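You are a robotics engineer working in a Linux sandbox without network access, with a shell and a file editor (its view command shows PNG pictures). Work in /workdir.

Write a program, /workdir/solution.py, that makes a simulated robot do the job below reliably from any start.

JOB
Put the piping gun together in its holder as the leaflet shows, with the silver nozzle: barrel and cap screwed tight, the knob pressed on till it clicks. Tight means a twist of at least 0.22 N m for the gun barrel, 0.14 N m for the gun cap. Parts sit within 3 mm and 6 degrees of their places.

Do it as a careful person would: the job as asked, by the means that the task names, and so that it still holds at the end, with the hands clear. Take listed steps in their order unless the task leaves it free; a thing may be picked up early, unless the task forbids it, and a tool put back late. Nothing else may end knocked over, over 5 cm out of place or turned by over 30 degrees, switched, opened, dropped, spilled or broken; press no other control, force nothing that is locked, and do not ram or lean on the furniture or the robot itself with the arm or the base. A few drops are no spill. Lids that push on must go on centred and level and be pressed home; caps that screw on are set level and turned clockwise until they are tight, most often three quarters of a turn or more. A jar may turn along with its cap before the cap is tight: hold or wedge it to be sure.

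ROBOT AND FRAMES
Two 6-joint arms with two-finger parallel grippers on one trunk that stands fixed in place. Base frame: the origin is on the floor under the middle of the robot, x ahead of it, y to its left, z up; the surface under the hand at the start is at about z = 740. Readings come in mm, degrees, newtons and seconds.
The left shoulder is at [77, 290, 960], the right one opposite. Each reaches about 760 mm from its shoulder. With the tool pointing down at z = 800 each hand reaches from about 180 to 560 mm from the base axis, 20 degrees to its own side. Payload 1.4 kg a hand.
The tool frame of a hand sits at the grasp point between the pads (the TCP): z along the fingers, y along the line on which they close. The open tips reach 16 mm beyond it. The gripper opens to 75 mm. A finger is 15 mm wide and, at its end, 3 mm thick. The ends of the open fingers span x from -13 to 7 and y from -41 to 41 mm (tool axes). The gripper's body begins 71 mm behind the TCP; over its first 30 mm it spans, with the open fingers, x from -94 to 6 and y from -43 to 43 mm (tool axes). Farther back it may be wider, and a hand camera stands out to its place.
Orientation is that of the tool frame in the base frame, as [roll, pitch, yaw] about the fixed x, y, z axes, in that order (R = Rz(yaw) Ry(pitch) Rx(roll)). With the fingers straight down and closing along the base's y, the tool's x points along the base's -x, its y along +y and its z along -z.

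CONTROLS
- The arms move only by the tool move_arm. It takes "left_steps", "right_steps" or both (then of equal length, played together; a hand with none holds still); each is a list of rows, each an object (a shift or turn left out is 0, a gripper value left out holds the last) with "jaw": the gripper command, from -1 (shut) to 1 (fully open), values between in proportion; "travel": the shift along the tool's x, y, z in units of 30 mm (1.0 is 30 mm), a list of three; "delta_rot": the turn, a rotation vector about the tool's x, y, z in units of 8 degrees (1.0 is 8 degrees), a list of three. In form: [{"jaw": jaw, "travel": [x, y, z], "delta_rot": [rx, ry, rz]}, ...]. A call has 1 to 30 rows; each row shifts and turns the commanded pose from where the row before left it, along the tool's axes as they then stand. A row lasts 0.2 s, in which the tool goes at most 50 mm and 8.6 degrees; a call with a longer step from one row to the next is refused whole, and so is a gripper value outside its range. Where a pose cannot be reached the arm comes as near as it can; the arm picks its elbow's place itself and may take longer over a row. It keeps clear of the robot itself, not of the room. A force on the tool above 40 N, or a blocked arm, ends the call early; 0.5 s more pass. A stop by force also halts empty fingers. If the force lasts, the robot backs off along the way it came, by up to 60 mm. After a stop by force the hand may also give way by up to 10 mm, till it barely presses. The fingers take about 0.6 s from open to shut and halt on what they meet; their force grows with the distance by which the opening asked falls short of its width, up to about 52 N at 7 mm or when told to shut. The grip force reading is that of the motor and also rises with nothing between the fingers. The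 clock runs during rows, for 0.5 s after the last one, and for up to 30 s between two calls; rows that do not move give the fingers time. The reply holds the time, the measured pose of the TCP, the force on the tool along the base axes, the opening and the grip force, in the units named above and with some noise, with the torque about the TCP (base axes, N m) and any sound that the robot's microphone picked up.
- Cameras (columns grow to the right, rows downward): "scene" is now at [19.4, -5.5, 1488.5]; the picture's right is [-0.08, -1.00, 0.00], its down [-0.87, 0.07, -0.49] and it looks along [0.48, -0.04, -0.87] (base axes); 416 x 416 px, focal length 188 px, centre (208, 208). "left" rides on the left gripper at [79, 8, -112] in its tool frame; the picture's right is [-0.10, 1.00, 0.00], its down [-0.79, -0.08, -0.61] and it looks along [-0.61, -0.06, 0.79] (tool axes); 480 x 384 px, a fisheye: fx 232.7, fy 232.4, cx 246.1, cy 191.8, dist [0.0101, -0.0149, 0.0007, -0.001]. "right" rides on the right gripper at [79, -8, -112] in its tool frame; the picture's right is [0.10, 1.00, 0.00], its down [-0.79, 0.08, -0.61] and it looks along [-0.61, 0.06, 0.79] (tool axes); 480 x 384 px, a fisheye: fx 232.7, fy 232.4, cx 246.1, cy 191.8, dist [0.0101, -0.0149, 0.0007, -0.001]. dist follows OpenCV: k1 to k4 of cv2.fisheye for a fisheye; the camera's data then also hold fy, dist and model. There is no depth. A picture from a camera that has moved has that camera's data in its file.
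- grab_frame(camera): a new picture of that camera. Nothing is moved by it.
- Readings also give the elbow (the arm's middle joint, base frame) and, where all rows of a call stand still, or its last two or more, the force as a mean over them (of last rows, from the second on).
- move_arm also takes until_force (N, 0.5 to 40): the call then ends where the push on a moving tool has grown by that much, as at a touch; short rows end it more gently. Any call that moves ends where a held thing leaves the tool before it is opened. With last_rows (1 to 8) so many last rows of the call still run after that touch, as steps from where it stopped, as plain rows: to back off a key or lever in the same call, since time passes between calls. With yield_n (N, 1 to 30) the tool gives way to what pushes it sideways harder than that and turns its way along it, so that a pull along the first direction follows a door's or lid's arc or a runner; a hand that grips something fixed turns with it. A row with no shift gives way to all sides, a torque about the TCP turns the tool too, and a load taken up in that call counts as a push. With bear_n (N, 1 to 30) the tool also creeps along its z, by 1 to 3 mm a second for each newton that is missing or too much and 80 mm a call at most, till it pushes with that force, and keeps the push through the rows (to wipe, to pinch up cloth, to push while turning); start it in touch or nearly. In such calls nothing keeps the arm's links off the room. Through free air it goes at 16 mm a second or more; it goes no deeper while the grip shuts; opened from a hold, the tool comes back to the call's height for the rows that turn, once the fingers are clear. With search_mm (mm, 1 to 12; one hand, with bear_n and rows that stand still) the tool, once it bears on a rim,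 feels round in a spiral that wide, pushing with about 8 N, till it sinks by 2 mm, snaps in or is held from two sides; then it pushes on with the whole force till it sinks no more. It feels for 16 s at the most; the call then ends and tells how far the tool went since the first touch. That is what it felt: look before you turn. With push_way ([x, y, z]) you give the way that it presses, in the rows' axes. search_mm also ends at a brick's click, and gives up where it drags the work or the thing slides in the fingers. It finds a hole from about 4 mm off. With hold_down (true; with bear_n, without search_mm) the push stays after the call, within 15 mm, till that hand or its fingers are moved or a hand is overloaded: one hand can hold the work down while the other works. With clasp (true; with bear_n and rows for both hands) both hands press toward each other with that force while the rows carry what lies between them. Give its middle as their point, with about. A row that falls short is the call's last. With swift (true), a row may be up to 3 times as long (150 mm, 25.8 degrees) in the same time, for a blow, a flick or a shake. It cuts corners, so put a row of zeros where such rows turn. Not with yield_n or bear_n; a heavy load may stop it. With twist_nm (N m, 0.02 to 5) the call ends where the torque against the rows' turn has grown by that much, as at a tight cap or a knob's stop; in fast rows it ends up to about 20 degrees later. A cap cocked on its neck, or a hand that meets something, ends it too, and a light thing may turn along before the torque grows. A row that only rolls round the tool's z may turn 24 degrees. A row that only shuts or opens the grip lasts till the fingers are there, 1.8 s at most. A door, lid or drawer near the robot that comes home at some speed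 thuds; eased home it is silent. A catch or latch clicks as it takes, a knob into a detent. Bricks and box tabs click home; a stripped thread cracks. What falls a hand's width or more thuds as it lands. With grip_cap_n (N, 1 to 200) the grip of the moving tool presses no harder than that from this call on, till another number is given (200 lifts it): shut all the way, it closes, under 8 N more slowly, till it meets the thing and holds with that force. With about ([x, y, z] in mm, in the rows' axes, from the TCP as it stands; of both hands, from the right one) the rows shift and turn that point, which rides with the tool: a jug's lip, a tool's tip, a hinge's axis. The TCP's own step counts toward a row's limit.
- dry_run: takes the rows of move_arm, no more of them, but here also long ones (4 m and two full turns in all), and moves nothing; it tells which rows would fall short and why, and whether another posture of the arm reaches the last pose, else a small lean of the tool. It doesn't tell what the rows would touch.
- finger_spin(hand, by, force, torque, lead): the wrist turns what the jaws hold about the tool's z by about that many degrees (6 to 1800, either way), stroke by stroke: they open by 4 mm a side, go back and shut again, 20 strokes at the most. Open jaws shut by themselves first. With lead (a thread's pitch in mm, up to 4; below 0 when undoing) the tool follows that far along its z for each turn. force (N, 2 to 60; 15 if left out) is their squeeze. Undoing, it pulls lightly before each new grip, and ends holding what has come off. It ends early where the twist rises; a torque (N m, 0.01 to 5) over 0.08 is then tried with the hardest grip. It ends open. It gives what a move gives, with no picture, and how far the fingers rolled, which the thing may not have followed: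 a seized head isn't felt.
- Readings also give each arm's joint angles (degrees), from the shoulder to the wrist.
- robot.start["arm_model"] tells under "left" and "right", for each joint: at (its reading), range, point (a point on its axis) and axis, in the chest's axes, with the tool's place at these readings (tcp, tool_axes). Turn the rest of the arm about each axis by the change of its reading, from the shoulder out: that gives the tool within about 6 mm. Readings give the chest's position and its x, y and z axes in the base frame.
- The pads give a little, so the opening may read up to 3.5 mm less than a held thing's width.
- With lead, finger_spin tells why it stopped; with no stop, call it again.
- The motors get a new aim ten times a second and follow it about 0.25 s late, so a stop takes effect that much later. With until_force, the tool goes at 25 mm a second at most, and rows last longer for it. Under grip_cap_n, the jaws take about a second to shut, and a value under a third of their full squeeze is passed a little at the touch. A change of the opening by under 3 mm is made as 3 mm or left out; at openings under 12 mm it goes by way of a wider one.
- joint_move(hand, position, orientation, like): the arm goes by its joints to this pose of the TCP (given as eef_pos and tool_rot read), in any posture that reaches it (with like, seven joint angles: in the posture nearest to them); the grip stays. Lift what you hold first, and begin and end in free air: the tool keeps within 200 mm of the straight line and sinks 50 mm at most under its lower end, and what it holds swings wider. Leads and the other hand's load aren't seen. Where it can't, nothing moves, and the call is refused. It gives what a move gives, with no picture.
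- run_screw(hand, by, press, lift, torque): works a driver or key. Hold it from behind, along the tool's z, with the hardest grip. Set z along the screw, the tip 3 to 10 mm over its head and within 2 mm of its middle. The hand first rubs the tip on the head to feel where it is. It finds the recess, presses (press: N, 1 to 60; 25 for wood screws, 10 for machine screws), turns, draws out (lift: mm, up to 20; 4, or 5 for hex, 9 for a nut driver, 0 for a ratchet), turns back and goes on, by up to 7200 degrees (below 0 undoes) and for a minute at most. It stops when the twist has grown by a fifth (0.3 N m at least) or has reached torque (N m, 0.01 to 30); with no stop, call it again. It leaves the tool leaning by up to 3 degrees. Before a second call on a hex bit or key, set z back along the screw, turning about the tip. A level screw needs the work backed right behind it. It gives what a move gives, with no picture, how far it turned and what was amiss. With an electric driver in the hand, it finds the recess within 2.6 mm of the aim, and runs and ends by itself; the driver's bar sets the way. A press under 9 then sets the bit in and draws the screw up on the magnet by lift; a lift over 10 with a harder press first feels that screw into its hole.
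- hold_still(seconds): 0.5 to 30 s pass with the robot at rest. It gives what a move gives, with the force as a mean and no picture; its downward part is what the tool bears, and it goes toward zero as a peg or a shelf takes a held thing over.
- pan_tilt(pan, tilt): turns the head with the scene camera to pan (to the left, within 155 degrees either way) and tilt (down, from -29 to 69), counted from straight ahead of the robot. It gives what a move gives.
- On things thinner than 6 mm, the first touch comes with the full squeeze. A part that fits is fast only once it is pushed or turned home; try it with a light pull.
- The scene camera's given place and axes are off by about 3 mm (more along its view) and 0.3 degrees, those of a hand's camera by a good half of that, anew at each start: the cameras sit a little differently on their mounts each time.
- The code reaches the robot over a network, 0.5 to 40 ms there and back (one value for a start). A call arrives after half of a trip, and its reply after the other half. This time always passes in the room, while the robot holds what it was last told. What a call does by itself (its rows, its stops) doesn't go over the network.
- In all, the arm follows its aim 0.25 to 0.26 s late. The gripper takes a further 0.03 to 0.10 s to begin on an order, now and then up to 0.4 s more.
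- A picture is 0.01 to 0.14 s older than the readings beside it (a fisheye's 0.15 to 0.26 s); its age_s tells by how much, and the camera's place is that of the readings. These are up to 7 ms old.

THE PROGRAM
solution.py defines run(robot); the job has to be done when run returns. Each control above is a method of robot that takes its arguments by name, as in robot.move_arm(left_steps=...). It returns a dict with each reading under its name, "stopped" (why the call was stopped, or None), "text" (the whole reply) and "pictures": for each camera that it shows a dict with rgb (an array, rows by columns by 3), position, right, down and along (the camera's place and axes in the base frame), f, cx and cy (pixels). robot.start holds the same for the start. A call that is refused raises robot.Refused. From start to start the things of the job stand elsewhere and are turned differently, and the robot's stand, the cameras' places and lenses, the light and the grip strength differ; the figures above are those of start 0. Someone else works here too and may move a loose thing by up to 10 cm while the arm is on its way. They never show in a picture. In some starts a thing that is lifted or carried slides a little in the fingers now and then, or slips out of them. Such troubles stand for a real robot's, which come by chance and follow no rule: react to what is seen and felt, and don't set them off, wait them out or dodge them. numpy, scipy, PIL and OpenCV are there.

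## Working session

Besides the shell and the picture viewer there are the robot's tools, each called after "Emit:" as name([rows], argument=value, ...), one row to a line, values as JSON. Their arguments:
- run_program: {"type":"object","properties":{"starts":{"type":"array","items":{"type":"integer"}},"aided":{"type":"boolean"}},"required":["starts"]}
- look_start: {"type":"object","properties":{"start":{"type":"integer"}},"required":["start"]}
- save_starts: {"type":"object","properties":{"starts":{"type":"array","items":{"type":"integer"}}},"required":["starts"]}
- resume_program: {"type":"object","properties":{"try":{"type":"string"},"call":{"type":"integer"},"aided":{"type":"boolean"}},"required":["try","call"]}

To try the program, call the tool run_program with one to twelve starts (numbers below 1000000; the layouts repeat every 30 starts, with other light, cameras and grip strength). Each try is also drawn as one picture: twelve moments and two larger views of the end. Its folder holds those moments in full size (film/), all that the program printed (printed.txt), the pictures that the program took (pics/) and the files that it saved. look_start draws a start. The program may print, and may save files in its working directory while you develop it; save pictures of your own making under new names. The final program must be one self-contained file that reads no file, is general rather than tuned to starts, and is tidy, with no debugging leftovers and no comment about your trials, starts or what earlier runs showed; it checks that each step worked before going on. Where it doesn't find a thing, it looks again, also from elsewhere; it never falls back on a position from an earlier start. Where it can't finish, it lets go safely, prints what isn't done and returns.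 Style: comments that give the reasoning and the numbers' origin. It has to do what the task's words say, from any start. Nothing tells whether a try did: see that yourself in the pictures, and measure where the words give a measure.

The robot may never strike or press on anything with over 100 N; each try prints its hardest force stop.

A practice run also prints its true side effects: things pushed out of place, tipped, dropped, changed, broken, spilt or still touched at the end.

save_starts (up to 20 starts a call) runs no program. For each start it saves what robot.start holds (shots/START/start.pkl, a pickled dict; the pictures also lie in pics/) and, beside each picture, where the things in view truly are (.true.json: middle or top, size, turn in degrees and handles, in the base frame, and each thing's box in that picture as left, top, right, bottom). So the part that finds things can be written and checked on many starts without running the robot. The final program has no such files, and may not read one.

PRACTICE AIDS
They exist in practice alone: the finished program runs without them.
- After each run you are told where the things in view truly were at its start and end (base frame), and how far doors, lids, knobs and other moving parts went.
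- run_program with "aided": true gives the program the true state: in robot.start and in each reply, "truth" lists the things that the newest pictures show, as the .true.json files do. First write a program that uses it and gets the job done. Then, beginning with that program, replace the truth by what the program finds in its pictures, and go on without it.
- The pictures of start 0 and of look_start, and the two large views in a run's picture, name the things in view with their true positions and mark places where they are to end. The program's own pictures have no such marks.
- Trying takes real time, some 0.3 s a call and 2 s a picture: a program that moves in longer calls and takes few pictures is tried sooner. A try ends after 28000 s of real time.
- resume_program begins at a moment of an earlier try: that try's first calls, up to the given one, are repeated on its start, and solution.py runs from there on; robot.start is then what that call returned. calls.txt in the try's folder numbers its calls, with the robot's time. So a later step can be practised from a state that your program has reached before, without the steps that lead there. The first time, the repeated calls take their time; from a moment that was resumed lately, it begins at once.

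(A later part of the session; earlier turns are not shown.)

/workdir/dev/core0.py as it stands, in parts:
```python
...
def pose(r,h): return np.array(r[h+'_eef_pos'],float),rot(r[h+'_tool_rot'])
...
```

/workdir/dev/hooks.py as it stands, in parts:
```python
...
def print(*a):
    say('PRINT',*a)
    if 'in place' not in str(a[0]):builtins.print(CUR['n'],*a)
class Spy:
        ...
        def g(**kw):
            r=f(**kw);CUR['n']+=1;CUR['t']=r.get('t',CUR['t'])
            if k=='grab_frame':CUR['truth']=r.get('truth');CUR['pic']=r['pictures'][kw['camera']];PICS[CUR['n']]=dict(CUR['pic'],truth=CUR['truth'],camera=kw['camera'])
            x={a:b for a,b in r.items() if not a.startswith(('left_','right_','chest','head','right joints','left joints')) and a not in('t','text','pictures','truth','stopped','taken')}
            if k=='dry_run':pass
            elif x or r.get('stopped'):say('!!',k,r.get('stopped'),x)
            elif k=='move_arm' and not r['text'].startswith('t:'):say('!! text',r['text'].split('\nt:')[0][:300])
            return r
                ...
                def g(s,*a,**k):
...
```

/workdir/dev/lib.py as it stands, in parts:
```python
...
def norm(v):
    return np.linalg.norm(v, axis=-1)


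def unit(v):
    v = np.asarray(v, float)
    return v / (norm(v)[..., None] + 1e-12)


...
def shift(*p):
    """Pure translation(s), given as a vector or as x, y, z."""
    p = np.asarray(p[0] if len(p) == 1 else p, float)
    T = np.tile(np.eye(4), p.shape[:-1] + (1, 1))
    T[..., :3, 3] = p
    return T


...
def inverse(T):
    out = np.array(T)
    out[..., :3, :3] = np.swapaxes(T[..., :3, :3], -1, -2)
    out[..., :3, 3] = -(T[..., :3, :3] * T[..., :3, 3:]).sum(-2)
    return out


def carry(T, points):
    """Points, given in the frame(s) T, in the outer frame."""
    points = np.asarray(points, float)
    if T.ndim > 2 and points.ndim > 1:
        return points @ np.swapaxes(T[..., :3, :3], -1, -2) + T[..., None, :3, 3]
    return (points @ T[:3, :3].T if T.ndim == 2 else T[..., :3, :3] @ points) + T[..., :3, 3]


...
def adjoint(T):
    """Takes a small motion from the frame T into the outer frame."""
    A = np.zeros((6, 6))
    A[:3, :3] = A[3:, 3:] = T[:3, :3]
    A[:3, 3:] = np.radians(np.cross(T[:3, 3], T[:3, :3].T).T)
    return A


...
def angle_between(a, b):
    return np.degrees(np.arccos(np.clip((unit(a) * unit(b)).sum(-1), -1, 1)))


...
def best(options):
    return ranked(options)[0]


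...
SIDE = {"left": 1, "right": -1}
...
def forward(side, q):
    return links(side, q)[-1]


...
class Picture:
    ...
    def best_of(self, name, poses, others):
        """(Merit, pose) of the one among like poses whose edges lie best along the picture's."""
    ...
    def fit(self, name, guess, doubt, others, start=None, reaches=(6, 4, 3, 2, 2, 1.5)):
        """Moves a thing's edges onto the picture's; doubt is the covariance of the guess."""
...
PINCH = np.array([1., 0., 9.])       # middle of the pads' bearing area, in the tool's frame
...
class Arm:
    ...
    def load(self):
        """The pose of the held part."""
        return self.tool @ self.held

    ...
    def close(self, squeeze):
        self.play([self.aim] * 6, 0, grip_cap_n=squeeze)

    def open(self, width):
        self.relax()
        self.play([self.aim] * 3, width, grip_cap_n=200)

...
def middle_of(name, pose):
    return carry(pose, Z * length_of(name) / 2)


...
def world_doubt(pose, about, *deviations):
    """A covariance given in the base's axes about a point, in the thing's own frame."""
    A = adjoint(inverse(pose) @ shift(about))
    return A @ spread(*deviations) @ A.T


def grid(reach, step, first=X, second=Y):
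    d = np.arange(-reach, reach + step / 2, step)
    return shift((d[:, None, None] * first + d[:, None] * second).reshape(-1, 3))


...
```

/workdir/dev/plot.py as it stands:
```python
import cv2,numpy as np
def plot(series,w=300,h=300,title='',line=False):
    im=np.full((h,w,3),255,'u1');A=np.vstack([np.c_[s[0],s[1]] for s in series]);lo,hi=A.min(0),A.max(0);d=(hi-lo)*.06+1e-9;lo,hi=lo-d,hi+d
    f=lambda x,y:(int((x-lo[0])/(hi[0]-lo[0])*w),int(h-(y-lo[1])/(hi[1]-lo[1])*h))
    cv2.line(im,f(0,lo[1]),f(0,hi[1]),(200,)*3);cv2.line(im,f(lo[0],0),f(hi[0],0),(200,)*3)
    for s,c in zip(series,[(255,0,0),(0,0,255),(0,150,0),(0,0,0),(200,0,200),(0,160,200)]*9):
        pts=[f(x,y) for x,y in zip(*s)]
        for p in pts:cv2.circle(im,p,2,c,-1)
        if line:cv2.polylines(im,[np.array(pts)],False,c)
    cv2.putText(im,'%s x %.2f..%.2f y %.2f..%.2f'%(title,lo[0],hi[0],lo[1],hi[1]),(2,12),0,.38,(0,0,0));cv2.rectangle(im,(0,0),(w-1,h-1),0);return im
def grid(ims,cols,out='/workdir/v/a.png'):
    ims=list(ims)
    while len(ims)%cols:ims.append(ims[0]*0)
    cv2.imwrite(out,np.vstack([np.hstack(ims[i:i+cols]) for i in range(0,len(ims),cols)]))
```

```bash
cd /workdir; cat dev/hooks.py dev/show.py dev/fits.py dev/offjob.py dev/t_feas.py pr.sh ev.sh; ls runs | tail -30
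```

```text
# ======== dev hooks
import pickle,time,os,zlib
np.set_printoptions(precision=2,suppress=True,linewidth=220)
LOG=[];PICS={};CUR={'n':0,'t':0,'arm':None,'truth':None}
TRUE=dict(collar='gun collar',nozzle='round nozzle',barrel='gun barrel',plunger='gun plunger',cap='gun cap',sleeve='dose sleeve',knob='gun knob')
import builtins
def say(*a):
    with open('dbg.txt','a') as f:builtins.print('[%d %.0f]'%(CUR['n'],CUR['t']),*[('%.2f'%x if isinstance(x,float) else x) for x in a],file=f)
def print(*a):
    say('PRINT',*a)
    if 'in place' not in str(a[0]):builtins.print(CUR['n'],*a)
class Spy:
    def __init__(s,r): s._r=r;s.start=r.start;s.Refused=r.Refused
    def __getattr__(s,k):
        f=getattr(s._r,k)
        def g(**kw):
            r=f(**kw);CUR['n']+=1;CUR['t']=r.get('t',CUR['t'])
            if k=='grab_frame':CUR['truth']=r.get('truth');CUR['pic']=r['pictures'][kw['camera']];PICS[CUR['n']]=dict(CUR['pic'],truth=CUR['truth'],camera=kw['camera'])
            x={a:b for a,b in r.items() if not a.startswith(('left_','right_','chest','head','right joints','left joints')) and a not in('t','text','pictures','truth','stopped','taken')}
            if k=='dry_run':pass
            elif x or r.get('stopped'):say('!!',k,r.get('stopped'),x)
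            elif k=='move_arm' and not r['text'].startswith('t:'):say('!! text',r['text'].split('\nt:')[0][:300])
            return r
        return g
def truth_of(name):
    t=CUR['truth'];t=t['things'] if isinstance(t,dict) and 'things' in t else t
    for x in t or ():
        if x['name']==TRUE.get(name):return '%s yaw %s tilt %s'%(x['centre'],x['yaw'],x['tilt'])
    return ''
_fit=Picture.fit
def fit(s,name,guess,doubt,others,*a,**k):
    f=_fit(s,name,guess,doubt,others,*a,**k)
    if s.dist is not None:
        d=amounts(inverse(guess)@f.pose)
        say('  fit',name,f.score,'d',d,'mid',middle_of(name,f.pose).round(1),'tilt %.1f'%angle_between(f.pose[:3,2],Z),truth_of(name))
        LOG.append(dict(kind='fit',n=CUR['n'],name=name,guess=guess,doubt=doubt,others=dict(others),pose=f.pose,score=f.score,cam=s.pose,usable=zlib.compress(s.usable.tobytes())))
    return f
Picture.fit=fit
_play=Arm.play
def play(s,aims,width=None,**k):
    try:_play(s,aims,width,**k)
    finally:
        T=s.load if s.holds else s.tool@shift(PINCH);H=CUR.get('job') and CUR['job'].places.get('holder')
        LOG.append(dict(kind='move',n=CUR['n'],t=CUR['t'],arm=s.name,q=s.q,aim=s.aim,tool=s.tool,holds=s.holds,held=s.held,F=s.reading('contact_force'),M=s.reading('wrist_torque'),w=s.width))
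        if H is not None and H is not False and s.holds and norm((inverse(H)@T)[:2,3])<15:
            L=inverse(H)@T;e=s.lead(s.held[:3,3])
            say('   .',s.holds,L[:3,3].round(1),'tilt',np.degrees(L[:2,2]).round(1),'spin %.1f'%heading(L[:3,0]),'lead',e.round(1),'F',s.reading('contact_force'),'Mz',s.reading('wrist_torque')[2],'w',s.width,s.reading('grip_force'))
Arm.play=play
def traced(cls,names):
    for n in names:
        if hasattr(cls,n):
            def mk(f,n):
                def g(s,*a,**k):
                    say('>',n,*[x.name if isinstance(x,Arm) else x for x in a if isinstance(x,(str,Arm,int,float))])
                    if n=='add':snap()
                    try:
                        r=f(s,*a,**k)
                        if isinstance(r,(bool,np.bool_)):say('<',n,r)
                        if n=='stroke':say('<',n,*r)
                        return r
                    except Trouble as e:say('<',n,'TROUBLE',e);raise
                return g
            setattr(cls,n,mk(getattr(cls,n),n))
traced(Job,'first_survey survey calibrate inspect find pick put_on put_down let_go fasten stroke press confirm recover add turning_grip'.split());traced(Arm,['rub'])
_match=Colours.match
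def match(s,name,pose,tint,reach=12):
    r=_match(s,name,pose,tint,reach)
    if reach==1:say('  overlap',name,r[0])
    return r
Colours.match=match
_tw=Job.twist
def tw(s,arm):
    t=_tw(s,arm);say('   twist',t,'Mz',arm.reading('wrist_torque')[2],'yaw %.1f'%heading(arm.tool[:3,1]),'lag %.1f'%wrap(heading(arm.tool[:3,1])-heading(arm.model.tool(arm.aim)[:3,1])),carry(inverse(s.places['holder'])@arm.tool,PINCH).round(1),arm.reading('contact_force'),arm.width,arm.reading('grip_force'));return t
Job.twist=tw
_sink=Arm.sink
def sink(s,tool,point,creep,force):
    g=_sink(s,tool,point,creep,force);m=-s.miss(tool,point);c=s.model.camera(s.q)[0][:3,3]-carry(s.tool,point);c=unit(c*[1,1,0])
    say('  sink',s.holds,s.name,'gap',g,'away %.2f side %.2f'%(-m@c,m@np.cross(Z,c)),'pitch %.0f'%angle_between(s.tool[:3,2],-Z),'Fz',s.reading('contact_force')[2]);return g
Arm.sink=sink
_ml=Job.measure_load
def ml(s,arm,pic):
    h=arm.held;_ml(s,arm,pic);d=amounts(shift(-PINCH)@arm.held@inverse(h)@shift(PINCH));say('  load',arm.holds,'moved',d.round(1),'SLID' if norm(d[:3])>2.5 or norm(d[3:])>3 else '')
Job.measure_load=ml
def snap(tag=''):
    j=CUR['job'];say('SNAP',tag)
    pickle.dump(dict(job={k:v for k,v in j.__dict__.items() if k not in('robot','arms','bench','places')},bench=j.bench.__dict__,arms=[{**{k:v for k,v in a.__dict__.items() if k not in('robot','model','reply')},'reply':{k:v for k,v in a.reply.items() if k!='pictures'},'model':a.model.__dict__} for a in j.arms]),open('snap%d.pkl'%CUR['n'],'wb'))
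def restore(robot,run,n):
    d=pickle.load(open('/workdir/runs/%s/snap%d.pkl'%(run,n),'rb'));j=Job.__new__(Job);j.__dict__.update(d['job']);j.robot=robot;j.bench=Bench();j.bench.__dict__.update(d['bench']);j.places=j.bench.places;j.arms=[]
    for x in d['arms']:
        a=Arm.__new__(Arm);a.__dict__.update(x);a.robot=robot;a.model=Calibration.__new__(Calibration);a.model.__dict__.update(x['model']);j.arms.append(a)
    CUR['job']=j;CUR['n']=n;return j
_init=Job.__init__
def init(s,r):_init(s,r);CUR['job']=s
Job.__init__=init
_run=run
def run(robot):
    t0=time.process_time()
    try:_run(Spy(robot))
    finally:
        say('cpu',time.process_time()-t0);j=CUR['job']
        pickle.dump(dict(log=LOG,pics=PICS,bench=j.bench.__dict__,models=[a.model.__dict__ for a in j.arms]),open('log.pkl','wb'))
def draw(pic,items,others={},scale=3,box=None,gamma=.75,dots=True):
    im=(255*(np.clip(pic.rgb[...,::-1],0,255)/255)**gamma).astype('u1');im=cv2.resize(im,None,fx=scale,fy=scale,interpolation=cv2.INTER_CUBIC);U=[np.zeros((0,2))]
    for (name,T),col in zip(items,[(0,255,0),(0,255,255),(255,0,0),(0,0,255)]*5):
        P=pic.in_sight(name,T,others)[0];uv=(pic.pixels(carry(T,P))+.5)*scale-.5;U.append(uv)
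        for u in uv[::2] if dots else ():cv2.circle(im,tuple(np.round(u*16).astype(int)),10,col,-1,cv2.LINE_AA,4)
    if box:
        U=np.vstack(U);c=((U.min(0)+U.max(0))/2 if len(U) else np.array([240,100])*scale).astype(int);b=int(box*scale);im=cv2.copyMakeBorder(im,b,b,b,b,0);im=im[c[1]+b//2:c[1]+b//2+b,c[0]+b//2:c[0]+b//2+b]
    return im
# fits.py RUN:lo[-hi][,..] ... [-name]: best fit of each name in each picture
import sys,glob,pickle,zlib;sys.path.insert(0,'/workdir/dev')
from lib import *
from plot import grid as G
ims=[];skip=[a[1:] for a in sys.argv[1:] if a[0]=='-'];raw='+raw' in sys.argv;box=([int(a[4:]) for a in sys.argv if a[:4]=='+box']+[200])[0]
for a in sys.argv[1:]:
  if a[0] in'-+':continue
  r,ns=a.split(':');d='/workdir/runs/'+r.replace('.','_start');D=pickle.load(open(d+'/log.pkl','rb'));B={}
  R=[(int(x.split('-')[0]),int(x.split('-')[-1])) for x in ns.split(',')]
  for f in D['log']:
    if f['kind']=='fit' and any(lo<=f['n']<=hi for lo,hi in R) and f['name'] not in skip and f['score']>B.get((f['n'],f['name']),{'score':-1})['score']:B[f['n'],f['name']]=f
  for f in B.values():
    p=Picture(D['pics'][f['n']]);p.pose=f['cam'];p.usable=np.frombuffer(zlib.decompress(f['usable']),'u1').reshape(p.usable.shape)
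    im=draw(p,[(f['name'],f['pose'])],f['others'],300/box,box,dots=not raw);cv2.putText(im,'%s %d %s %.2f'%(r,f['n'],f['name'],f['score']),(4,16),0,.5,(0,255,255),1);ims.append(cv2.resize(im,(300,300)))
print(len(ims));G(ims[:20],min(5,len(ims)))
import sys;sys.path.insert(0,'/workdir/dev');sys.path.insert(0,'/workdir')
import solution as S
from solution import *
from scenes import truth,scenes
S.say=lambda *a:None
class Fake:
    def __init__(s,d):s.d=d
    def pan_tilt(s,**k):pass
    def grab_frame(s,camera):return {'pictures':{'scene':s.d}}
def job_for(d):
    j=restore(Fake(d),'021_start0',34);j.bench=Bench();j.places=j.bench.places;j.done=[]
    for a in j.arms:a.q=PARKED.copy();a.anchor=lambda:None;a.glide=lambda *a,**k:None;a.model.state[:]=0
    j.first_survey();return j
def alljobs():
    try:return pickle.load(open('/tmp/jobs.pkl','rb'))
    except Exception:pass
    out={}
    for k,d,T in scenes():
        j=job_for(d);out[k%30]=(dict(j.bench.__dict__),T)
    pickle.dump(out,open('/tmp/jobs.pkl','wb'));return out
def quick(b):
    j=restore(None,'021_start0',34);j.bench.__dict__.update(b);j.bench.places=j.places=dict(b['places']);j.done=[]
    for a in j.arms:a.q=PARKED.copy();a.model.state[:]=0
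    return j
from offjob import *
from plot import grid as G
ims=[]
for k,(b,T) in sorted(alljobs().items()):
    j=quick(b);out=[]
    im=np.dstack([b['tall']*200,b['open_cells']*80,(b['clutter'][0][0]==0)*200]).astype('u1')
    for n,p in j.places.items():cv2.circle(im,tuple(((middle_of(n,p)[:2]-MAP_ORIGIN)/4).astype(int)[::-1].tolist()),3,(255,255,255),-1)
    im=np.ascontiguousarray(im[::-1,::-1][20:-30,30:-80]);cv2.putText(im,str(k),(4,14),0,.5,(255,255,255));ims.append(im)
    for n in PARTS:
        if n not in j.places:out.append(n+' MISSING');continue
        t=T.get(TRUE[n]);e=norm((middle_of(n,j.places[n])-t['centre'])[:2]) if t else 0
        if e>14 or (j.places[n][2,2]>.9)==(n=='barrel'):out.append('ERR %s %.0f %.1f'%(n,e,j.places[n][2,2]))
        for w in [j.places[n]]+([j.places[n]@END_FOR_END] if n=='barrel' else []):
            j.places[n]=w;g=j.direct_grip(n,w)
            if g:out.append('%s%s%d'%(n[:1],g.arm.name[0].upper(),angle_between(g.tool[:3,2],-w[:3,2]))+('n' if g.width<opening(n) else ''))
            else:
                try:j.turning_grip(n);out.append(n[:3]+'-TURN')
                except Trouble:out.append(n[:3]+'-NONE%s'%w[:2,3].round())
        if n in('barrel','cap','knob'):
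            try:j.plan_stroke(n)
            except Trouble:out.append('(NOSTROKE)')
        j.places[n]=j.home(PARTS[n].seat);j.done.append(n)
    print(k,' '.join(out),flush=True)
G(ims,6)
#!/bin/bash
# pr.sh RUNPREFIX [from] [to]: compact print
d=$(ls -d /workdir/runs/$1* | head -1)
awk -v a=${2:-0} -v b=${3:-99999} '/^\[[0-9]+ /{n=substr($1,2)+0} n>=a&&n<=b' $(ls $d/dbg.txt $d/printed.txt 2>/dev/null | head -1) | sed 's/  */ /g; s/\[ /[/g; s/ \]/]/g' | cut -c1-${W:-170}
#!/bin/bash
# ev.sh RUNPREFIX pattern before: context of events
for d in /workdir/runs/$1*; do grep -B${3:-3} "$2" $d/dbg.txt | grep -v '< add\|PRINT\|SNAP' | sed 's/  */ /g; s/\[ /[/g; s/ \]/]/g; s/ d \[[^]]*\]//' | cut -c1-${W:-150} | sed "s/^/${d##*start} /"; done
023_start43
023_start44
023_start45
023_start46
023_start47
023_start48
023_start49
023_start50
024_start51
024_start52
024_start53
024_start54
024_start55
024_start56
024_start57
024_start58
024_start59
025_start1
025_start10
025_start11
025_start13
025_start14
025_start3
025_start4
025_start5
025_start6
025_start7
025_start8
025_start9
026_start0
```

```bash
cd /workdir; W=150 ./pr.sh 025_start10 305 345 | grep -v 'fit holder' | tail -50; sed -n 325,330p runs/025_start10/calls.txt | cut -c1-250
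```

```text
[318 449] fit cap 0.19 d [-0.15 -0.29 0.87 -5.39 3.12 0.] mid [562.1 36.3 765.9] tilt 90.0 [593.0, 16.0, 749.0] yaw 126.0 tilt 0
[318 449] fit cap 0.21 d [0.52 0.8 -1.11 1.37 -0.8 0.] mid [568.4 35.5 765.8] tilt 90.0 [593.0, 16.0, 749.0] yaw 126.0 tilt 0
[318 449] overlap cap 0.98
[318 449] < inspect True
[318 449] > pick cap
[322 464] fit cap 0.74 d [1.39 1.19 0.28 0.01 -0.01 -0.] mid [601.4 18.1 749.1] tilt 0.0 [593.0, 16.0, 749.0] yaw 126.0 tilt 0
[324 465] fit cap 0.74 d [0.14 0.45 -1.21 -0.11 0.13 0.08] mid [603.6 18.6 747.9] tilt 0.2 [593.0, 16.0, 749.0] yaw 126.0 tilt 0
[327 471] !! move_arm stopped in row 3 (right hand): the force on the tool passed its limit at 40 N (the readings are from after the stop); the comman
[327 471] < pick TROUBLE stopped in row 3 (right hand): the force on the tool passed its limit at 40 N (the readings are from after the stop); the com
[327 471] < add TROUBLE stopped in row 3 (right hand): the force on the tool passed its limit at 40 N (the readings are from after the stop); the comm
[327 471] PRINT Trouble: stopped in row 3 (right hand): the force on the tool passed its limit at 40 N (the readings are from after the stop); the com
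[327 471] > recover cap
[328 472] !! move_arm None {'stops so far': '1, the hardest at 40 N'}
[329 473] !! move_arm None {'stops so far': '1, the hardest at 40 N'}
[329 473] > add cap
[329 473] SNAP 
[329 473] > put_on right
[330 474] !! joint_move None {'stops so far': '1, the hardest at 40 N'}
[331 477] !! move_arm None {'stops so far': '1, the hardest at 40 N'}
[331 477] . cap [-0.2 -1.1 213.6] tilt [0.6 -0.] spin -9.7 lead [0.2 1.1 -0.6] F [2.3, 1.6, 1.1] Mz 0.01 w 50.20 32.60
[332 478] !! move_arm None {'stops so far': '1, the hardest at 40 N'}
[332 478] . cap [2.6 1.7 211.6] tilt [-0.1 -0.4] spin -9.6 lead [-2.7 -1.7 -4.6] F [-0.7, 0.0, 0.0] Mz 0.02 w 50.20 32.70
[333 478] fit cap 0.70 d [2.04 1.56 3.22 -0.27 -0.25 0.01] mid [441.2 -47.4 963.5] tilt 0.4 [460.0, -33.0, 993.0] yaw 117.0 tilt 8
[333 478] fit cap 0.99 d [-2.47 -3.3 2.5 -0.25 -0.01 0.01] mid [445.7 -43.2 960.6] tilt 4.2 [460.0, -33.0, 993.0] yaw 117.0 tilt 8
[333 478] load cap moved [-7.4 -0.2 4. 0.1 -3.8 -0.1] SLID
[334 479] !! move_arm None {'stops so far': '1, the hardest at 40 N'}
[334 479] . cap [-0.5 -0.8 186.5] tilt [0.1 -0.2] spin -9.7 lead [0.4 0.8 -0.5] F [-2.0, -0.3, -0.9] Mz -0.01 w 50.20 32.90
[335 479] fit cap 1.00 d [-0.09 -0.2 0. -0.17 0.05 -0.01] mid [436.3 -50.1 936.] tilt 0.2 [433.0, -51.0, 937.0] yaw 117.0 tilt 1
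[335 479] fit cap 1.00 d [-0.18 -0.35 0.09 -0.27 0.12 -0.01] mid [436.2 -50.2 936.1] tilt 0.2 [433.0, -51.0, 937.0] yaw 117.0 tilt 1
[335 479] load cap moved [0.1 -0. -0.1 0.1 0.2 -0.] 
[336 480] !! move_arm None {'stops so far': '1, the hardest at 40 N'}
[336 480] . cap [0.4 0.3 186.9] tilt [0. -0.2] spin -9.6 lead [0.4 0.7 -1.2] F [-0.6, -0.5, -0.5] Mz 0.00 w 50.20 32.70
[337 481] !! move_arm None {'stops so far': '1, the hardest at 40 N'}
[337 481] . cap [0.7 0.7 186.4] tilt [-0.1 -0.3] spin -9.6 lead [-0.1 0.2 -2.2] F [-0.3, 0.1, 1.1] Mz -0.01 w 50.20 32.60
[338 482] !! move_arm None {'stops so far': '1, the hardest at 40 N'}
[338 482] . cap [-0.4 -0.2 183.1] tilt [0.1 -0.1] spin -9.6 lead [0.7 0.7 -0.4] F [0.5, 0.1, 0.5] Mz 0.03 w 50.20 32.60
[339 482] !! move_arm None {'stops so far': '1, the hardest at 40 N'}
[339 482] . cap [-0.6 -0.2 183.1] tilt [0.2 -0.1] spin -9.6 lead [1.1 0.9 -2.] F [0.4, -0.5, 0.7] Mz 0.00 w 50.20 32.90
[340 483] !! move_arm None {'stops so far': '1, the hardest at 40 N'}
[340 483] . cap [0.6 0.6 182.6] tilt [-0.1 -0.2] spin -9.6 lead [0.1 0.2 -2.9] F [0.2, -0.4, 0.7] Mz 0.03 w 50.20 32.50
[341 484] !! move_arm None {'stops so far': '1, the hardest at 40 N'}
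[341 484] . cap [0.3 0.4 181.3] tilt [-0. -0.2] spin -9.6 lead [0.1 0.1 -3.1] F [0.1, 1.0, -0.8] Mz 0.00 w 50.20 33.10
[342 484] !! move_arm None {'stops so far': '1, the hardest at 40 N'}
[342 484] . cap [0.3 0.3 179.1] tilt [-0. -0.2] spin -9.6 lead [-0.1 0. -2.5] F [2.7, 1.2, 0.8] Mz -0.03 w 50.20 32.80
[343 485] !! move_arm None {'stops so far': '1, the hardest at 40 N'}
[343 485] . cap [-0. -0.1 177.] tilt [0.1 -0.1] spin -9.6 lead [0.1 0.2 -1.8] F [0.6, 0.7, 0.0] Mz -0.03 w 50.20 32.90
[344 486] !! move_arm None {'stops so far': '1, the hardest at 40 N'}
[344 486] . cap [-0.5 0. 174.7] tilt [0.1 -0.1] spin -9.6 lead [0.7 0.1 -1.1] F [0.2, 0.8, -0.2] Mz 0.01 w 50.20 32.60
[345 487] !! move_arm None {'stops so far': '1, the hardest at 40 N'}
[345 487] . cap [0.1 0.2 162.1] tilt [0. -0.1] spin -9.6 lead [-0.1 -0.2 -2.5] F [-0.3, 0.0, 0.0] Mz -0.02 w 50.20 32.50
325 466.7 s move_arm
326 469.2 s move_arm
327 470.8 s move_arm
328 471.9 s move_arm
329 473.3 s move_arm
330 474.0 s joint_move
```

```bash
cd /workdir; for s in 1 3 4 5 6 7 8 9 10 11 13 14; do echo "== $s"; grep -v 'in place' runs/025_start$s/printed.txt | cut -c1-130 | awk '{k=$0; sub(/^[0-9]+ /,"",k); if(k!=p)print; p=k}' | head -12; done
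```

```text
== 1
44 Trouble: left hand out of reach, approached as far as the arm can.
142 Stopped: the collar could not be fitted.
144 Not done: collar, nozzle, barrel, plunger, cap, sleeve, knob.
== 3
583 Trouble: the sleeve does not sit on the gun.
702 Trouble: the knob is no longer there.
763 The piping gun is put together.
== 4
348 Trouble: the cap is no longer there.
627 The piping gun is put together.
== 5
41 Trouble: the collar is no longer there.
616 The piping gun is put together.
== 6
43 Trouble: the collar is no longer there.
611 The piping gun is put together.
== 7
47 Trouble: right hand out of reach, approached as far as the arm can.
200 Stopped: the collar could not be fitted.
203 Not done: collar, nozzle, barrel, plunger, cap, sleeve, knob.
== 8
118 Trouble: the barrel is no longer there.
158 Trouble: stopped in row 4 (right hand): the held thing left the tool; the commanded pose is now the measured one.
369 Trouble: the plunger does not sit on the gun.
636 The piping gun is put together.
== 9
624 The piping gun is put together.
== 10
327 Trouble: stopped in row 3 (right hand): the force on the tool passed its limit at 40 N (the readings are from after the stop);
571 The piping gun is put together.
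== 11
114 Trouble: the barrel is no longer there.
337 Trouble: the cap is no longer there.
610 The piping gun is put together.
== 13
603 The piping gun is put together.
== 14
79 Trouble: the nozzle is no longer there.
  return _methods._mean(a, axis=axis, dtype=dtype,
  ret = um.true_divide(
113 Trouble: the nozzle lies where no grip takes it.
244 Stopped: the nozzle could not be fitted.
245 Not done: nozzle, barrel, plunger, cap, sleeve, knob.
```

```bash
cd /workdir; cat > dev/moves.py <<'E'
import sys,pickle;sys.path.insert(0,'/workdir/dev')
from lib import *
np.set_printoptions(precision=1,suppress=True,linewidth=220)
r,lo,hi=sys.argv[1],int(sys.argv[2]),int(sys.argv[3])
D=pickle.load(open('/workdir/runs/'+r.replace('.','_start')+'/log.pkl','rb'))
for m in D['log']:
    if m['kind']=='move' and lo<=m['n']<=hi:print(m['n'],m['arm'][0],'q',m['q'],'aim-q',m['aim']-m['q'],'p',carry(m['tool'],PINCH),'F',m['F'],'w',m['w'])
E
python dev/moves.py 025.10 319 331; python dev/fits.py 025.10:318,322,324,333 -holder +box240
```

```text
319 l q [-49.5   0.3 100.1  69.5  90.    0.1] aim-q [-0.5 -0.3 -0.1  0.5  0.  -0.1] p [235.9 514.1 986.2] F [0.2, -0.6, -0.6] w 75.0
321 r q [ 30.3  68.   39.5  38.1  79.9 -13.7] aim-q [ 0.1  0.6 -1.4  0.7  0.1 -0.3] p [593.3  13.4 797. ] F [-3.6, -1.2, -0.5] w 73.6
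323 r q [ 30.3  73.7  34.6  37.4  79.9 -13.7] aim-q [ 0.1  0.6 -1.6  1.1  0.1 -0.3] p [600.6  17.1 768.7] F [-3.6, -1.0, 0.0] w 73.6
325 r q [ 30.3  77.   31.7  37.1  79.9 -13.8] aim-q [ 0.1  0.5 -1.7  1.1  0.  -0.3] p [603.4  18.5 752.5] F [-4.3, -3.1, -0.6] w 73.6
326 r q [ 30.3  77.8  30.   37.8  79.9 -13.9] aim-q [ 0.  -0.4  0.1  0.3  0.  -0.1] p [604.8  19.5 752.3] F [3.9, 2.3, 0.7] w 50.2
327 r q [ 30.3  75.4  31.6  39.1  79.9 -14. ] aim-q [-0.1 -0.   0.   0.   0.  -0.1] p [601.2  17.5 766.5] F [-4.8, -1.9, 0.6] w 50.2
328 r q [ 30.3  75.1  31.7  39.6  79.9 -14. ] aim-q [ 0.   0.3 -0.1 -0.5  0.   0. ] p [600.2  16.9 768.8] F [5.0, 2.4, 1.0] w 50.2
329 r q [ 30.3  72.2  30.9  43.2  79.9 -14. ] aim-q [-0.   2.6 -4.8  2.2 -0.  -0. ] p [597.2  15.6 797.3] F [4.8, 3.0, -1.0] w 50.2
331 r q [34.3 16.7 87.7 40.3 86.6 -1.3] aim-q [ 0.3 -0.3  0.7 -0.9  0.6  0.4] p [437.7 -50.2 967. ] F [2.3, 1.6, 1.1] w 50.2
4
```

View /workdir/v/a.png

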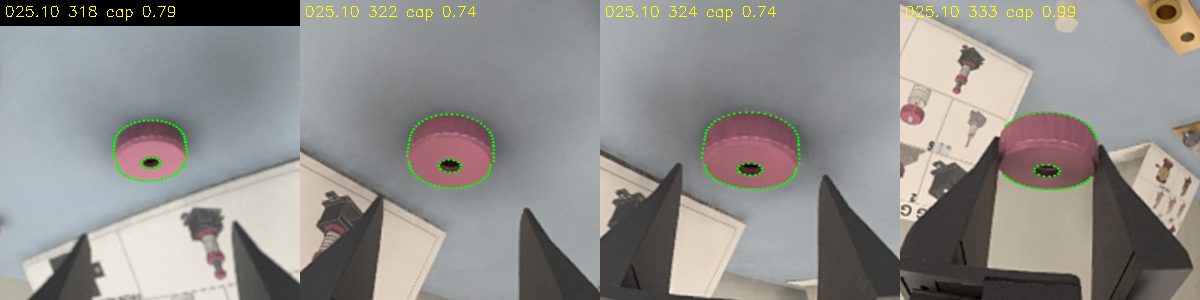

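```bash
cd /workdir; cat > dev/t_refit.py <<'E'
import sys,glob,pickle,zlib;sys.path.insert(0,'/workdir/dev')
from lib import *
np.set_printoptions(precision=1,suppress=True,linewidth=220)
import re
rows={}
for d in sorted(glob.glob('/workdir/runs/025_start*')):
    D=pickle.load(open(d+'/log.pkl','rb'));B={}
    for f in D['log']:
        if f['kind']=='fit' and f['name']!='holder' and f['others'] and norm((f['pose']-f['others']['holder'])[:2,3])>40 and f['score']>B.get(f['n'],{'score':.17})['score']:B[f['n']]=f
    for f in B.values():
        p=Picture(D['pics'][f['n']]);p.pose=f['cam'];p.usable=np.frombuffer(zlib.decompress(f['usable']),'u1').reshape(p.usable.shape)
        n=f['name'];g=f['guess'];out=[f['score']]
        for sz,st in ((2.5,1),(4,1.5)):
            m=middle_of(n,g);ray=unit(m-p.pose[:3,3])
            doubt=world_doubt(g,m,5,5,.7,st,st,8);A=adjoint(inverse(g)@shift(m));v=A@np.r_[ray/abs(ray[2])*sz,0,0,0];doubt=doubt+np.outer(v,v)
            r=p.fit(n,g,doubt,f['others'],reaches=(4,3,2,2,1.5));out+=[r.score,middle_of(n,r.pose)[2]-m[2],angle_between(r.pose[:3,2],g[:3,2])]
        rows.setdefault(n,[]).append(out)
        if min(out[0],out[1])<.5 or abs(out[2])>3:print(d[-7:],f['n'],n,np.round(out,2).tolist(),m.round())
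for n,r in rows.items():r=np.array(r);print(n,len(r),'med',np.median(r,0).round(2).tolist(),'sd',r.std(0).round(2).tolist())
E
python dev/t_refit.py
```

```text
_start1 63 collar [0.45, 0.47, -1.89, 0.73, 0.62, -5.75, 4.45] [219. 276. 751.]
start10 522 knob [0.66, 0.73, -3.87, 0.12, 0.73, -4.0, 0.13] [ 566. -198.  752.]
start11 337 cap [0.38, 0.69, -4.14, 0.42, 0.69, -4.22, 0.46] [ 621. -240.  749.]
start14 87 nozzle [0.3, 0.29, -0.51, 0.33, 0.28, -1.4, 0.68] [272.  66. 756.]
start14 89 nozzle [0.28, 0.27, -0.29, 0.31, 0.28, -0.72, 0.63] [273.  65. 756.]
start14 93 nozzle [0.22, 0.23, -1.07, 0.16, 0.25, -3.01, 0.49] [344. 575. 756.]
start14 95 nozzle [0.38, 0.39, 0.1, 2.43, 0.37, 0.33, 2.44] [290. 216. 752.]
start14 97 nozzle [0.27, 0.26, 0.03, 5.39, 0.27, 0.11, 5.44] [292. 210. 752.]
start14 121 nozzle [0.19, 0.19, -0.44, 0.41, 0.18, -1.15, 0.52] [273.  61. 752.]
start14 123 nozzle [0.21, 0.21, -0.14, 0.2, 0.21, -0.38, 0.37] [272.  64. 756.]
start14 130 nozzle [0.48, 0.52, -2.01, 1.67, 0.53, -2.77, 1.36] [470. 686. 752.]
start14 138 nozzle [0.19, 0.19, -0.44, 1.86, 0.2, -1.08, 2.05] [273.  58. 752.]
start14 140 nozzle [0.19, 0.2, -0.94, 1.38, 0.22, -2.63, 1.44] [284.  78. 752.]
start14 154 nozzle [0.18, 0.18, 0.15, 0.2, 0.18, 0.31, 0.5] [273.  65. 756.]
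start14 156 nozzle [0.19, 0.19, -0.1, 4.26, 0.19, -0.26, 4.22] [271.  53. 752.]
start14 170 nozzle [0.22, 0.23, -0.14, 0.2, 0.19, -0.32, 0.39] [267.  58. 756.]
start14 172 nozzle [0.28, 0.28, -0.19, 0.02, 0.28, -0.43, 0.05] [267.  60. 756.]
start14 174 nozzle [0.18, 0.18, -0.11, 9.93, 0.18, 0.11, 9.73] [311. 610. 752.]
start14 178 nozzle [0.46, 0.53, -0.21, 2.98, 0.48, -0.17, 3.65] [467. 689. 752.]
start14 186 nozzle [0.25, 0.25, -0.7, 0.25, 0.27, -1.93, 0.76] [273.  64. 756.]
start14 188 nozzle [0.2, 0.2, -0.22, 0.09, 0.2, -0.63, 0.23] [274.  65. 756.]
start14 204 nozzle [0.2, 0.21, -0.24, 0.67, 0.2, -0.76, 0.48] [272.  52. 752.]
start14 219 nozzle [0.22, 0.22, -0.34, 0.23, 0.21, -0.42, 0.32] [273.  61. 752.]
start14 221 nozzle [0.2, 0.2, -0.37, 3.53, 0.21, -0.95, 3.73] [251.  62. 752.]
start14 225 nozzle [0.21, 0.21, 0.6, 7.11, 0.21, 1.17, 6.62] [309. 610. 752.]
start14 235 nozzle [0.18, 0.17, 0.02, 5.79, 0.18, -0.3, 6.03] [271.  53. 752.]
start14 237 nozzle [0.18, 0.18, -0.19, 0.58, 0.18, -0.31, 0.57] [273.  60. 752.]
start14 242 nozzle [0.17, 0.17, -0.02, 0.02, 0.17, -0.12, 0.07] [399. 753. 756.]
start14 244 nozzle [0.48, 0.49, -0.66, 0.84, 0.51, -1.94, 0.94] [471. 679. 752.]
_start3 42 collar [0.48, 0.5, 0.14, 1.16, 0.49, 0.51, 1.58] [287. 321. 751.]
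_start3 44 collar [0.45, 0.47, -0.3, 1.48, 0.47, -0.15, 1.76] [287. 322. 751.]
_start3 599 sleeve [0.49, 0.52, -0.71, 0.65, 0.52, -1.0, 0.91] [476.  -5. 751.]
_start3 702 knob [0.44, 0.46, -1.68, 0.07, 0.46, -1.81, 0.13] [276. 186. 752.]
_start4 38 collar [0.54, 0.73, -4.46, 1.45, 0.76, -4.99, 2.77] [294.  86. 751.]
_start4 42 collar [0.48, 0.52, -1.04, 1.34, 0.55, -1.34, 2.51] [293.  85. 751.]
_start4 81 nozzle [0.64, 0.65, -3.44, 0.27, 0.67, -3.74, 0.3] [521. 171. 756.]
_start4 348 cap [0.33, 0.87, -6.14, 0.45, 0.85, -6.25, 0.43] [ 535. -198.  748.]
_start4 360 cap [0.21, 0.81, -6.55, 0.77, 0.81, -6.59, 0.84] [ 536. -197.  748.]
_start4 372 cap [0.57, 0.8, -4.84, 0.49, 0.8, -4.87, 0.54] [ 535. -197.  748.]
_start5 130 barrel [0.25, 0.25, 1.88, 0.52, 0.26, 3.45, 0.21] [558. 192. 760.]
_start5 132 barrel [0.21, 0.22, 0.44, 0.54, 0.21, 0.85, 0.55] [563. 191. 760.]
_start6 39 collar [0.45, 0.7, -4.08, 1.95, 0.7, -4.25, 2.9] [263. 166. 751.]
_start6 43 collar [0.43, 0.5, -0.12, 1.27, 0.49, 0.26, 1.7] [264. 167. 751.]
_start6 51 collar [0.55, 0.63, -5.13, 1.72, 0.75, -6.56, 3.68] [263. 166. 751.]
_start6 55 collar [0.48, 0.52, -1.92, 1.72, 0.52, -1.85, 1.96] [263. 167. 751.]
_start7 38 collar [0.47, 0.61, -3.56, 1.7, 0.71, -4.07, 3.1] [232.   5. 751.]
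_start7 57 collar [0.46, 0.65, -4.07, 1.18, 0.66, -4.85, 2.02] [232.   5. 751.]
_start7 60 collar [0.66, 0.69, -3.44, 0.77, 0.76, -4.12, 2.84] [232.   5. 751.]
_start7 109 collar [0.56, 0.63, -3.36, 0.88, 0.64, -3.66, 1.22] [232.   4. 751.]
_start7 192 collar [0.53, 0.64, -3.18, 1.27, 0.6, -4.63, 2.43] [232.   5. 751.]
_start8 118 barrel [0.43, 0.43, -0.89, 0.17, 0.43, -0.89, 0.18] [527. -65. 760.]
_start8 128 barrel [0.49, 0.49, -0.59, 0.38, 0.49, -0.6, 0.38] [528. -66. 760.]
_start8 130 barrel [0.41, 0.42, -0.31, 0.19, 0.42, -0.32, 0.19] [526. -67. 759.]
_start8 140 barrel [0.5, 0.49, -0.6, 0.45, 0.49, -0.61, 0.45] [527. -66. 760.]
_start8 142 barrel [0.44, 0.43, -0.7, 0.22, 0.43, -0.7, 0.22] [527. -65. 759.]
_start8 154 barrel [0.45, 0.45, -0.8, 0.43, 0.45, -0.8, 0.44] [527. -67. 760.]
_start9 39 collar [0.57, 0.63, -4.55, 0.49, 0.68, -5.56, 2.56] [326. 137. 751.]
collar 77 med [0.66, 0.69, -0.83, 0.48, 0.69, -0.98, 0.61] sd [0.1, 0.09, 1.46, 0.45, 0.08, 1.98, 1.13]
nozzle 60 med [0.56, 0.58, -0.31, 0.25, 0.59, -0.44, 0.39] sd [0.28, 0.28, 0.91, 2.14, 0.28, 1.23, 2.06]
barrel 48 med [0.63, 0.63, -0.18, 0.42, 0.63, -0.19, 0.4] sd [0.12, 0.12, 0.84, 1.08, 0.12, 0.97, 1.1]
plunger 27 med [0.79, 0.81, -0.46, 0.53, 0.81, -0.36, 0.6] sd [0.04, 0.05, 0.85, 0.26, 0.05, 1.17, 0.36]
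cap 36 med [0.73, 0.76, -0.52, 0.2, 0.76, -0.53, 0.34] sd [0.16, 0.1, 1.76, 0.17, 0.1, 1.81, 0.2]
sleeve 33 med [0.73, 0.75, -0.27, 0.27, 0.75, -0.28, 0.37] sd [0.11, 0.11, 0.82, 0.5, 0.11, 0.95, 0.48]
knob 30 med [0.68, 0.69, 0.14, 0.19, 0.69, 0.15, 0.29] sd [0.09, 0.09, 1.1, 0.14, 0.09, 1.14, 0.19]
```

```bash
cd /workdir; cat > dev/t_refit2.py <<'E'
import sys,glob,pickle,zlib;sys.path.insert(0,'/workdir/dev')
from lib import *
np.set_printoptions(precision=1,suppress=True,linewidth=220)
def new(p,n,guess,others,reach=6):
    m=middle_of(n,guess);ray=unit(m-p.pose[:3,3]);ray=ray/max(-ray[2],.5)
    start=best(p.best_of(n,grid(reach,2)@shift(ray*d)@guess,others) for d in(-6,-3,0,3,6))[1]
    A=adjoint(inverse(start)@shift(m));v=A@np.r_[ray*3,0,0,0]
    return p.fit(n,start,world_doubt(start,m,5,5,.7,1,1,8)+np.outer(v,v),others,reaches=(4,3,2,2,1.5))
rows={}
for d in sorted(glob.glob('/workdir/runs/025_start*')):
    D=pickle.load(open(d+'/log.pkl','rb'));L=D['log']
    for i,f in enumerate(L):
        if f['kind']=='fit' and f['name']!='holder' and not f['others'] and L[i-1]['kind']=='move' and L[i-2]['kind']=='move' and L[i-2]['holds'] is None:
            n=f['name'];close=L[i-2];g=[x for x in L[:i] if x['kind']=='fit'][-1]
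            if g['name']!=n:continue
            f2=L[i+1] if L[i+1]['score']>f['score']+.04 else f
            H=inverse(L[i-1]['tool'])@f2['pose']
            p=Picture(D['pics'][g['n']]);p.pose=g['cam'];p.usable=np.frombuffer(zlib.decompress(g['usable']),'u1').reshape(p.usable.shape)
            r=new(p,n,g['pose'],g['others'])
            hold=Z*carry(inverse(H),PINCH)
            e=[(carry(inverse(close['tool'])@P,hold)-carry(H,hold))[[0,2]] for P in(g['pose'],r.pose)]
            rows.setdefault(n,[]).append(np.r_[e[0],e[1],g['score'],r.score,middle_of(n,r.pose)[2]-middle_of(n,g['pose'])[2]])
            if max(norm(e[0]),norm(e[1]))>3.5:print(d[-7:],g['n'],n,e[0],e[1],round(g['score'],2),round(r.score,2),round(f2['score'],2))
np.set_printoptions(precision=2)
for n,r in rows.items():r=np.array(r);print(n,len(r),'med',np.median(r,0),'sd',r.std(0),'min score',r[:,5].min().round(2))
E
python dev/t_refit2.py
```

```text
start10 522 knob [2.7 0.4] [1.7 3.1] 0.66 0.74 0.64
start11 79 nozzle [2.4 2. ] [1.5 3.9] 0.64 0.66 0.83
start13 116 barrel [-0.6  3. ] [-0.7  3.5] 0.73 0.74 0.76
_start3 494 sleeve [-3.8  9. ] [-4.7 11.3] 0.7 0.76 0.57
_start3 599 sleeve [-5.2 10.4] [-6.4 12.7] 0.49 0.53 0.72
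_start4 81 nozzle [3.6 1.8] [2.2 5.2] 0.64 0.67 0.87
_start4 372 cap [ 5.5 -0.3] [4.2 2.9] 0.57 0.79 0.94
_start6 55 collar [0.8 2.7] [-0.3  3.9] 0.48 0.51 0.57
_start6 93 nozzle [1.9 1.2] [1.  3.4] 0.67 0.68 0.9
collar 10 med [ 0.84  0.88  0.48  1.55  0.66  0.67 -0.41] sd [0.45 0.66 0.5  0.92 0.12 0.12 0.2 ] min score 0.47
nozzle 9 med [ 1.65  0.81  0.99  1.38  0.67  0.69 -0.53] sd [1.14 0.53 0.79 1.51 0.06 0.06 0.79] min score 0.66
barrel 9 med [-0.59  0.87 -0.72  1.16  0.73  0.73 -0.19] sd [0.51 0.93 0.51 1.04 0.07 0.06 0.13] min score 0.57
plunger 9 med [-0.14  0.88  1.17  0.87  0.78  0.8  -0.63] sd [0.59 0.43 0.79 0.81 0.04 0.04 0.5 ] min score 0.76
sleeve 11 med [ 0.56  0.61  0.23  1.75  0.7   0.72 -1.01] sd [2.05 3.57 2.29 4.14 0.07 0.07 0.67] min score 0.53
knob 9 med [ 0.89  0.46  0.76  1.2   0.66  0.66 -0.6 ] sd [0.71 0.27 0.46 0.91 0.09 0.1  0.66] min score 0.53
cap 8 med [ 0.85  0.47  0.56  1.09  0.65  0.69 -0.47] sd [1.7  0.41 1.39 0.83 0.1  0.1  0.63] min score 0.52
```

```bash
cd /workdir; sed -n '345,349p;368,376p' runs/025_start4/calls.txt; cat > /tmp/t.py <<'E'
import sys,glob,pickle,zlib;sys.path.insert(0,'/workdir/dev')
from lib import *
np.set_printoptions(precision=1,suppress=True,linewidth=220)
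for r,ns in (('4',(38,42,44,79,81,348,360,370,372,376)),('11',(337,)),('10',(322,324,522)),('9',(39,))):
    D=pickle.load(open('/workdir/runs/025_start%s/log.pkl'%r,'rb'))
    for n in ns:
        if n not in D['pics']:continue
        p=D['pics'][n];m=[x for x in D['log'] if x['kind']=='move' and x['n']<n][-1];mo=D['models'][p['camera']=='right']
        cam=forward(SIDE[p['camera']],m['q'])@mo['mount']
        print(r,n,p['camera'],'age',p.get('age_s'),'cam moved since move reply',np.array(p['position'])-cam[:3,3],'q',m['q'],'aim-q',m['aim']-m['q'])
E
python /tmp/t.py
```

```text
345 482.8 s move_arm
346 482.8 s grab_frame
347 483.8 s move_arm
348 483.8 s grab_frame
349 484.7 s move_arm
368 516.2 s grab_frame
369 518.0 s move_arm
370 518.0 s grab_frame
371 518.9 s move_arm
372 518.9 s grab_frame
373 520.3 s move_arm
374 522.8 s move_arm
375 524.1 s move_arm
376 524.1 s grab_frame
4 38 left age 0.229 cam moved since move reply [-0.2 -0.7 -0.2] q [38.2 34.6 87.2 63.9 89.8 15.4] aim-q [ 0.5  0.6 -0.5 -0.   0.   0.3]
4 42 left age 0.229 cam moved since move reply [-0.6 -0.1  0.3] q [ 40.1  20.4 127.4  19.   76.6 -43.4] aim-q [ 0.4  0.3  0.3 -0.3 -0.2  0.1]
4 79 left age 0.233 cam moved since move reply [-0.4 -0.8  0.3] q [15.8 46.2 75.5 39.9 90.  -1.7] aim-q [ 0.3 -0.9  1.  -0.7 -0.1 -0.2]
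4 81 left age 0.23 cam moved since move reply [-0.2 -0.3 -0.2] q [15.9 47.  78.8 34.9 90.  -1.7] aim-q [ 0.3  0.2  0.9 -0.8 -0.1 -0.1]
4 348 right age 0.234 cam moved since move reply [-0.7  0.8 -0. ] q [13.7 40.  99.2  6.8 93.  -1.8] aim-q [-0.1  0.2  0.6 -0.6 -0.   0.1]
4 360 right age 0.248 cam moved since move reply [-0.5 -0.1 -0.4] q [13.6 39.9 99.2  6.8 92.9 -1.4] aim-q [ 0.1  0.3  0.4 -0.5  0.1 -0.3]
4 370 right age 0.25 cam moved since move reply [-0.4  0.9  0.2] q [13.6 37.7 97.7 11.2 93.  -1.9] aim-q [ 0.2 -0.6  0.2  0.1  0.   0.3]
4 372 right age 0.247 cam moved since move reply [-0.5  0.6 -0.3] q [13.6 40.  99.3  6.4 93.  -1.9] aim-q [ 0.1  0.3  0.4 -0.2 -0.   0.2]
4 376 right age 0.247 cam moved since move reply [-0.1 -0.9  0.5] q [ 13.7  37.4 100.    9.4  93.1  -1.8] aim-q [-0.  -0.8  0.1 -0.3 -0.  -0. ]
11 337 right age 0.199 cam moved since move reply [-0.7 -0.8 -0.3] q [ 7.3 64.5 50.  40.9 91.3 -4.4] aim-q [-0.   0.4 -0.5  0.2 -0.2  0. ]
10 322 right age 0.224 cam moved since move reply [-0.9  0.6 -0.3] q [ 30.3  68.   39.5  38.1  79.9 -13.7] aim-q [ 0.1  0.6 -1.4  0.7  0.1 -0.3]
10 324 right age 0.228 cam moved since move reply [-0.5 -0.6 -0.9] q [ 30.3  73.7  34.6  37.4  79.9 -13.7] aim-q [ 0.1  0.6 -1.6  1.1  0.1 -0.3]
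10 522 right age 0.224 cam moved since move reply [-0.8 -0.2 -0.7] q [12.4 50.2 75.9 27.6 90.7  5.2] aim-q [ 0.   0.7  0.4 -0.3  0.2 -0. ]
9 39 left age 0.215 cam moved since move reply [-0.1 -0.7 -0.2] q [29.4 27.5 97.2 53.1 87.2 14.3] aim-q [ 0.1  0.5  0.   0.1 -0.2 -0.1]
```

```bash
cd /workdir; for d in runs/021* runs/025*; do grep -B2 SLID $d/dbg.txt | sed 's/  */ /g; s/\[ /[/g; s/ \]/]/g; s/ d \[[^]]*\]//' | awk -v s=${d#runs/} '/fit/{sc=sc" "$5; last=$0} /SLID/{n=split(last,a,"mid"); print s,$1,$4,$6,$7,$8,$9,$10,$11,"scores"sc,a[2]; sc=""}'; done | cut -c1-190
```

```text
025_start10 [333 cap [-7.4 -0.2 4. 0.1 -3.8 -0.1] scores 0.70 0.99  [445.7 -43.2 960.6] tilt 4.2 [460.0, -33.0, 993.0] yaw 117.0 tilt 8
025_start10 [529 knob [-2.5 -0.3 -0.5 -0.2 0.7 0.1] scores 0.64 0.64  [567.5 -196.7 789.3] tilt 1.1 [566.0, -194.0, 790.0] yaw 169.0 tilt 1
025_start11 [83 nozzle [-2.3 0.8 -1.8 -0.4 0. 0.1] scores 0.83 0.83  [514.1 214.7 796.4] tilt 0.9 [512.0, 211.0, 797.0] yaw 71.0 tilt 1
025_start13 [51 collar [1.5 -0.1 3. 0.1 -3.4 -0.] scores 0.61 0.81  [486.4 -98.1 816.3] tilt 3.5 [486.0, -98.0, 817.0] yaw -89.0 tilt 4
025_start3 [502 sleeve [3.4 0.3 -8.1 -0.9 11.4 0.9] scores 0.51 0.57  [226.7 -89.7 796.9] tilt 11.5 [221.0, -92.0, 794.0] yaw 58.0 tilt 1
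025_start3 [609 sleeve [5.2 0.1 -10.4 0.3 -6.5 -0.7] scores 0.59 0.72  [475.3 -3.2 803.9] tilt 83.4 [481.0, 0.0, 795.0] yaw 47.0 tilt 90
025_start3 [722 knob [1.9 0. 2.8 0.2 -0.9 -0.1] scores 0.71 0.53  [383.7 47.7 957.3] tilt 14.2 [388.0, 52.0, 959.0] yaw 39.0 tilt 2
025_start4 [86 nozzle [-3. 0.3 -1.3 0.2 -0.1 -0.1] scores 0.87 0.86  [523. 169.4 795.9] tilt 0.5 [522.0, 167.0, 796.0] yaw 180.0 tilt 1
025_start4 [376 cap [-5.4 -0.1 0.8 0.1 -0.6 -0.1] scores 0.87 0.94  [540.3 -196.5 786.4] tilt 0.7 [540.0, -198.0, 787.0] yaw 70.0 tilt 1
025_start6 [60 collar [-1.2 0.6 -2.6 0.5 3.3 0.5] scores 0.51 0.57  [258.9 168.7 793.] tilt 3.7 [255.0, 169.0, 793.0] yaw -60.0 tilt 1
025_start6 [63 collar [0.2 -0.1 -0.3 -0.1 -3.4 0.3] scores 0.60 0.61  [437.9 -1.8 827.8] tilt 4.0 [435.0, 0.0, 828.0] yaw -30.0 tilt 4
025_start9 [105 nozzle [2. 0. 2.4 0.7 1.7 -0.3] scores 0.90 0.89  [438.8 49. 840.3] tilt 1.3 [437.0, 48.0, 841.0] yaw -84.0 tilt 1grep: runs/021_start0/dbg.txt: No such file or directory
grep: runs/021_start1/dbg.txt: No such file or directory
grep: runs/021_start2/dbg.txt: No such file or directory
```

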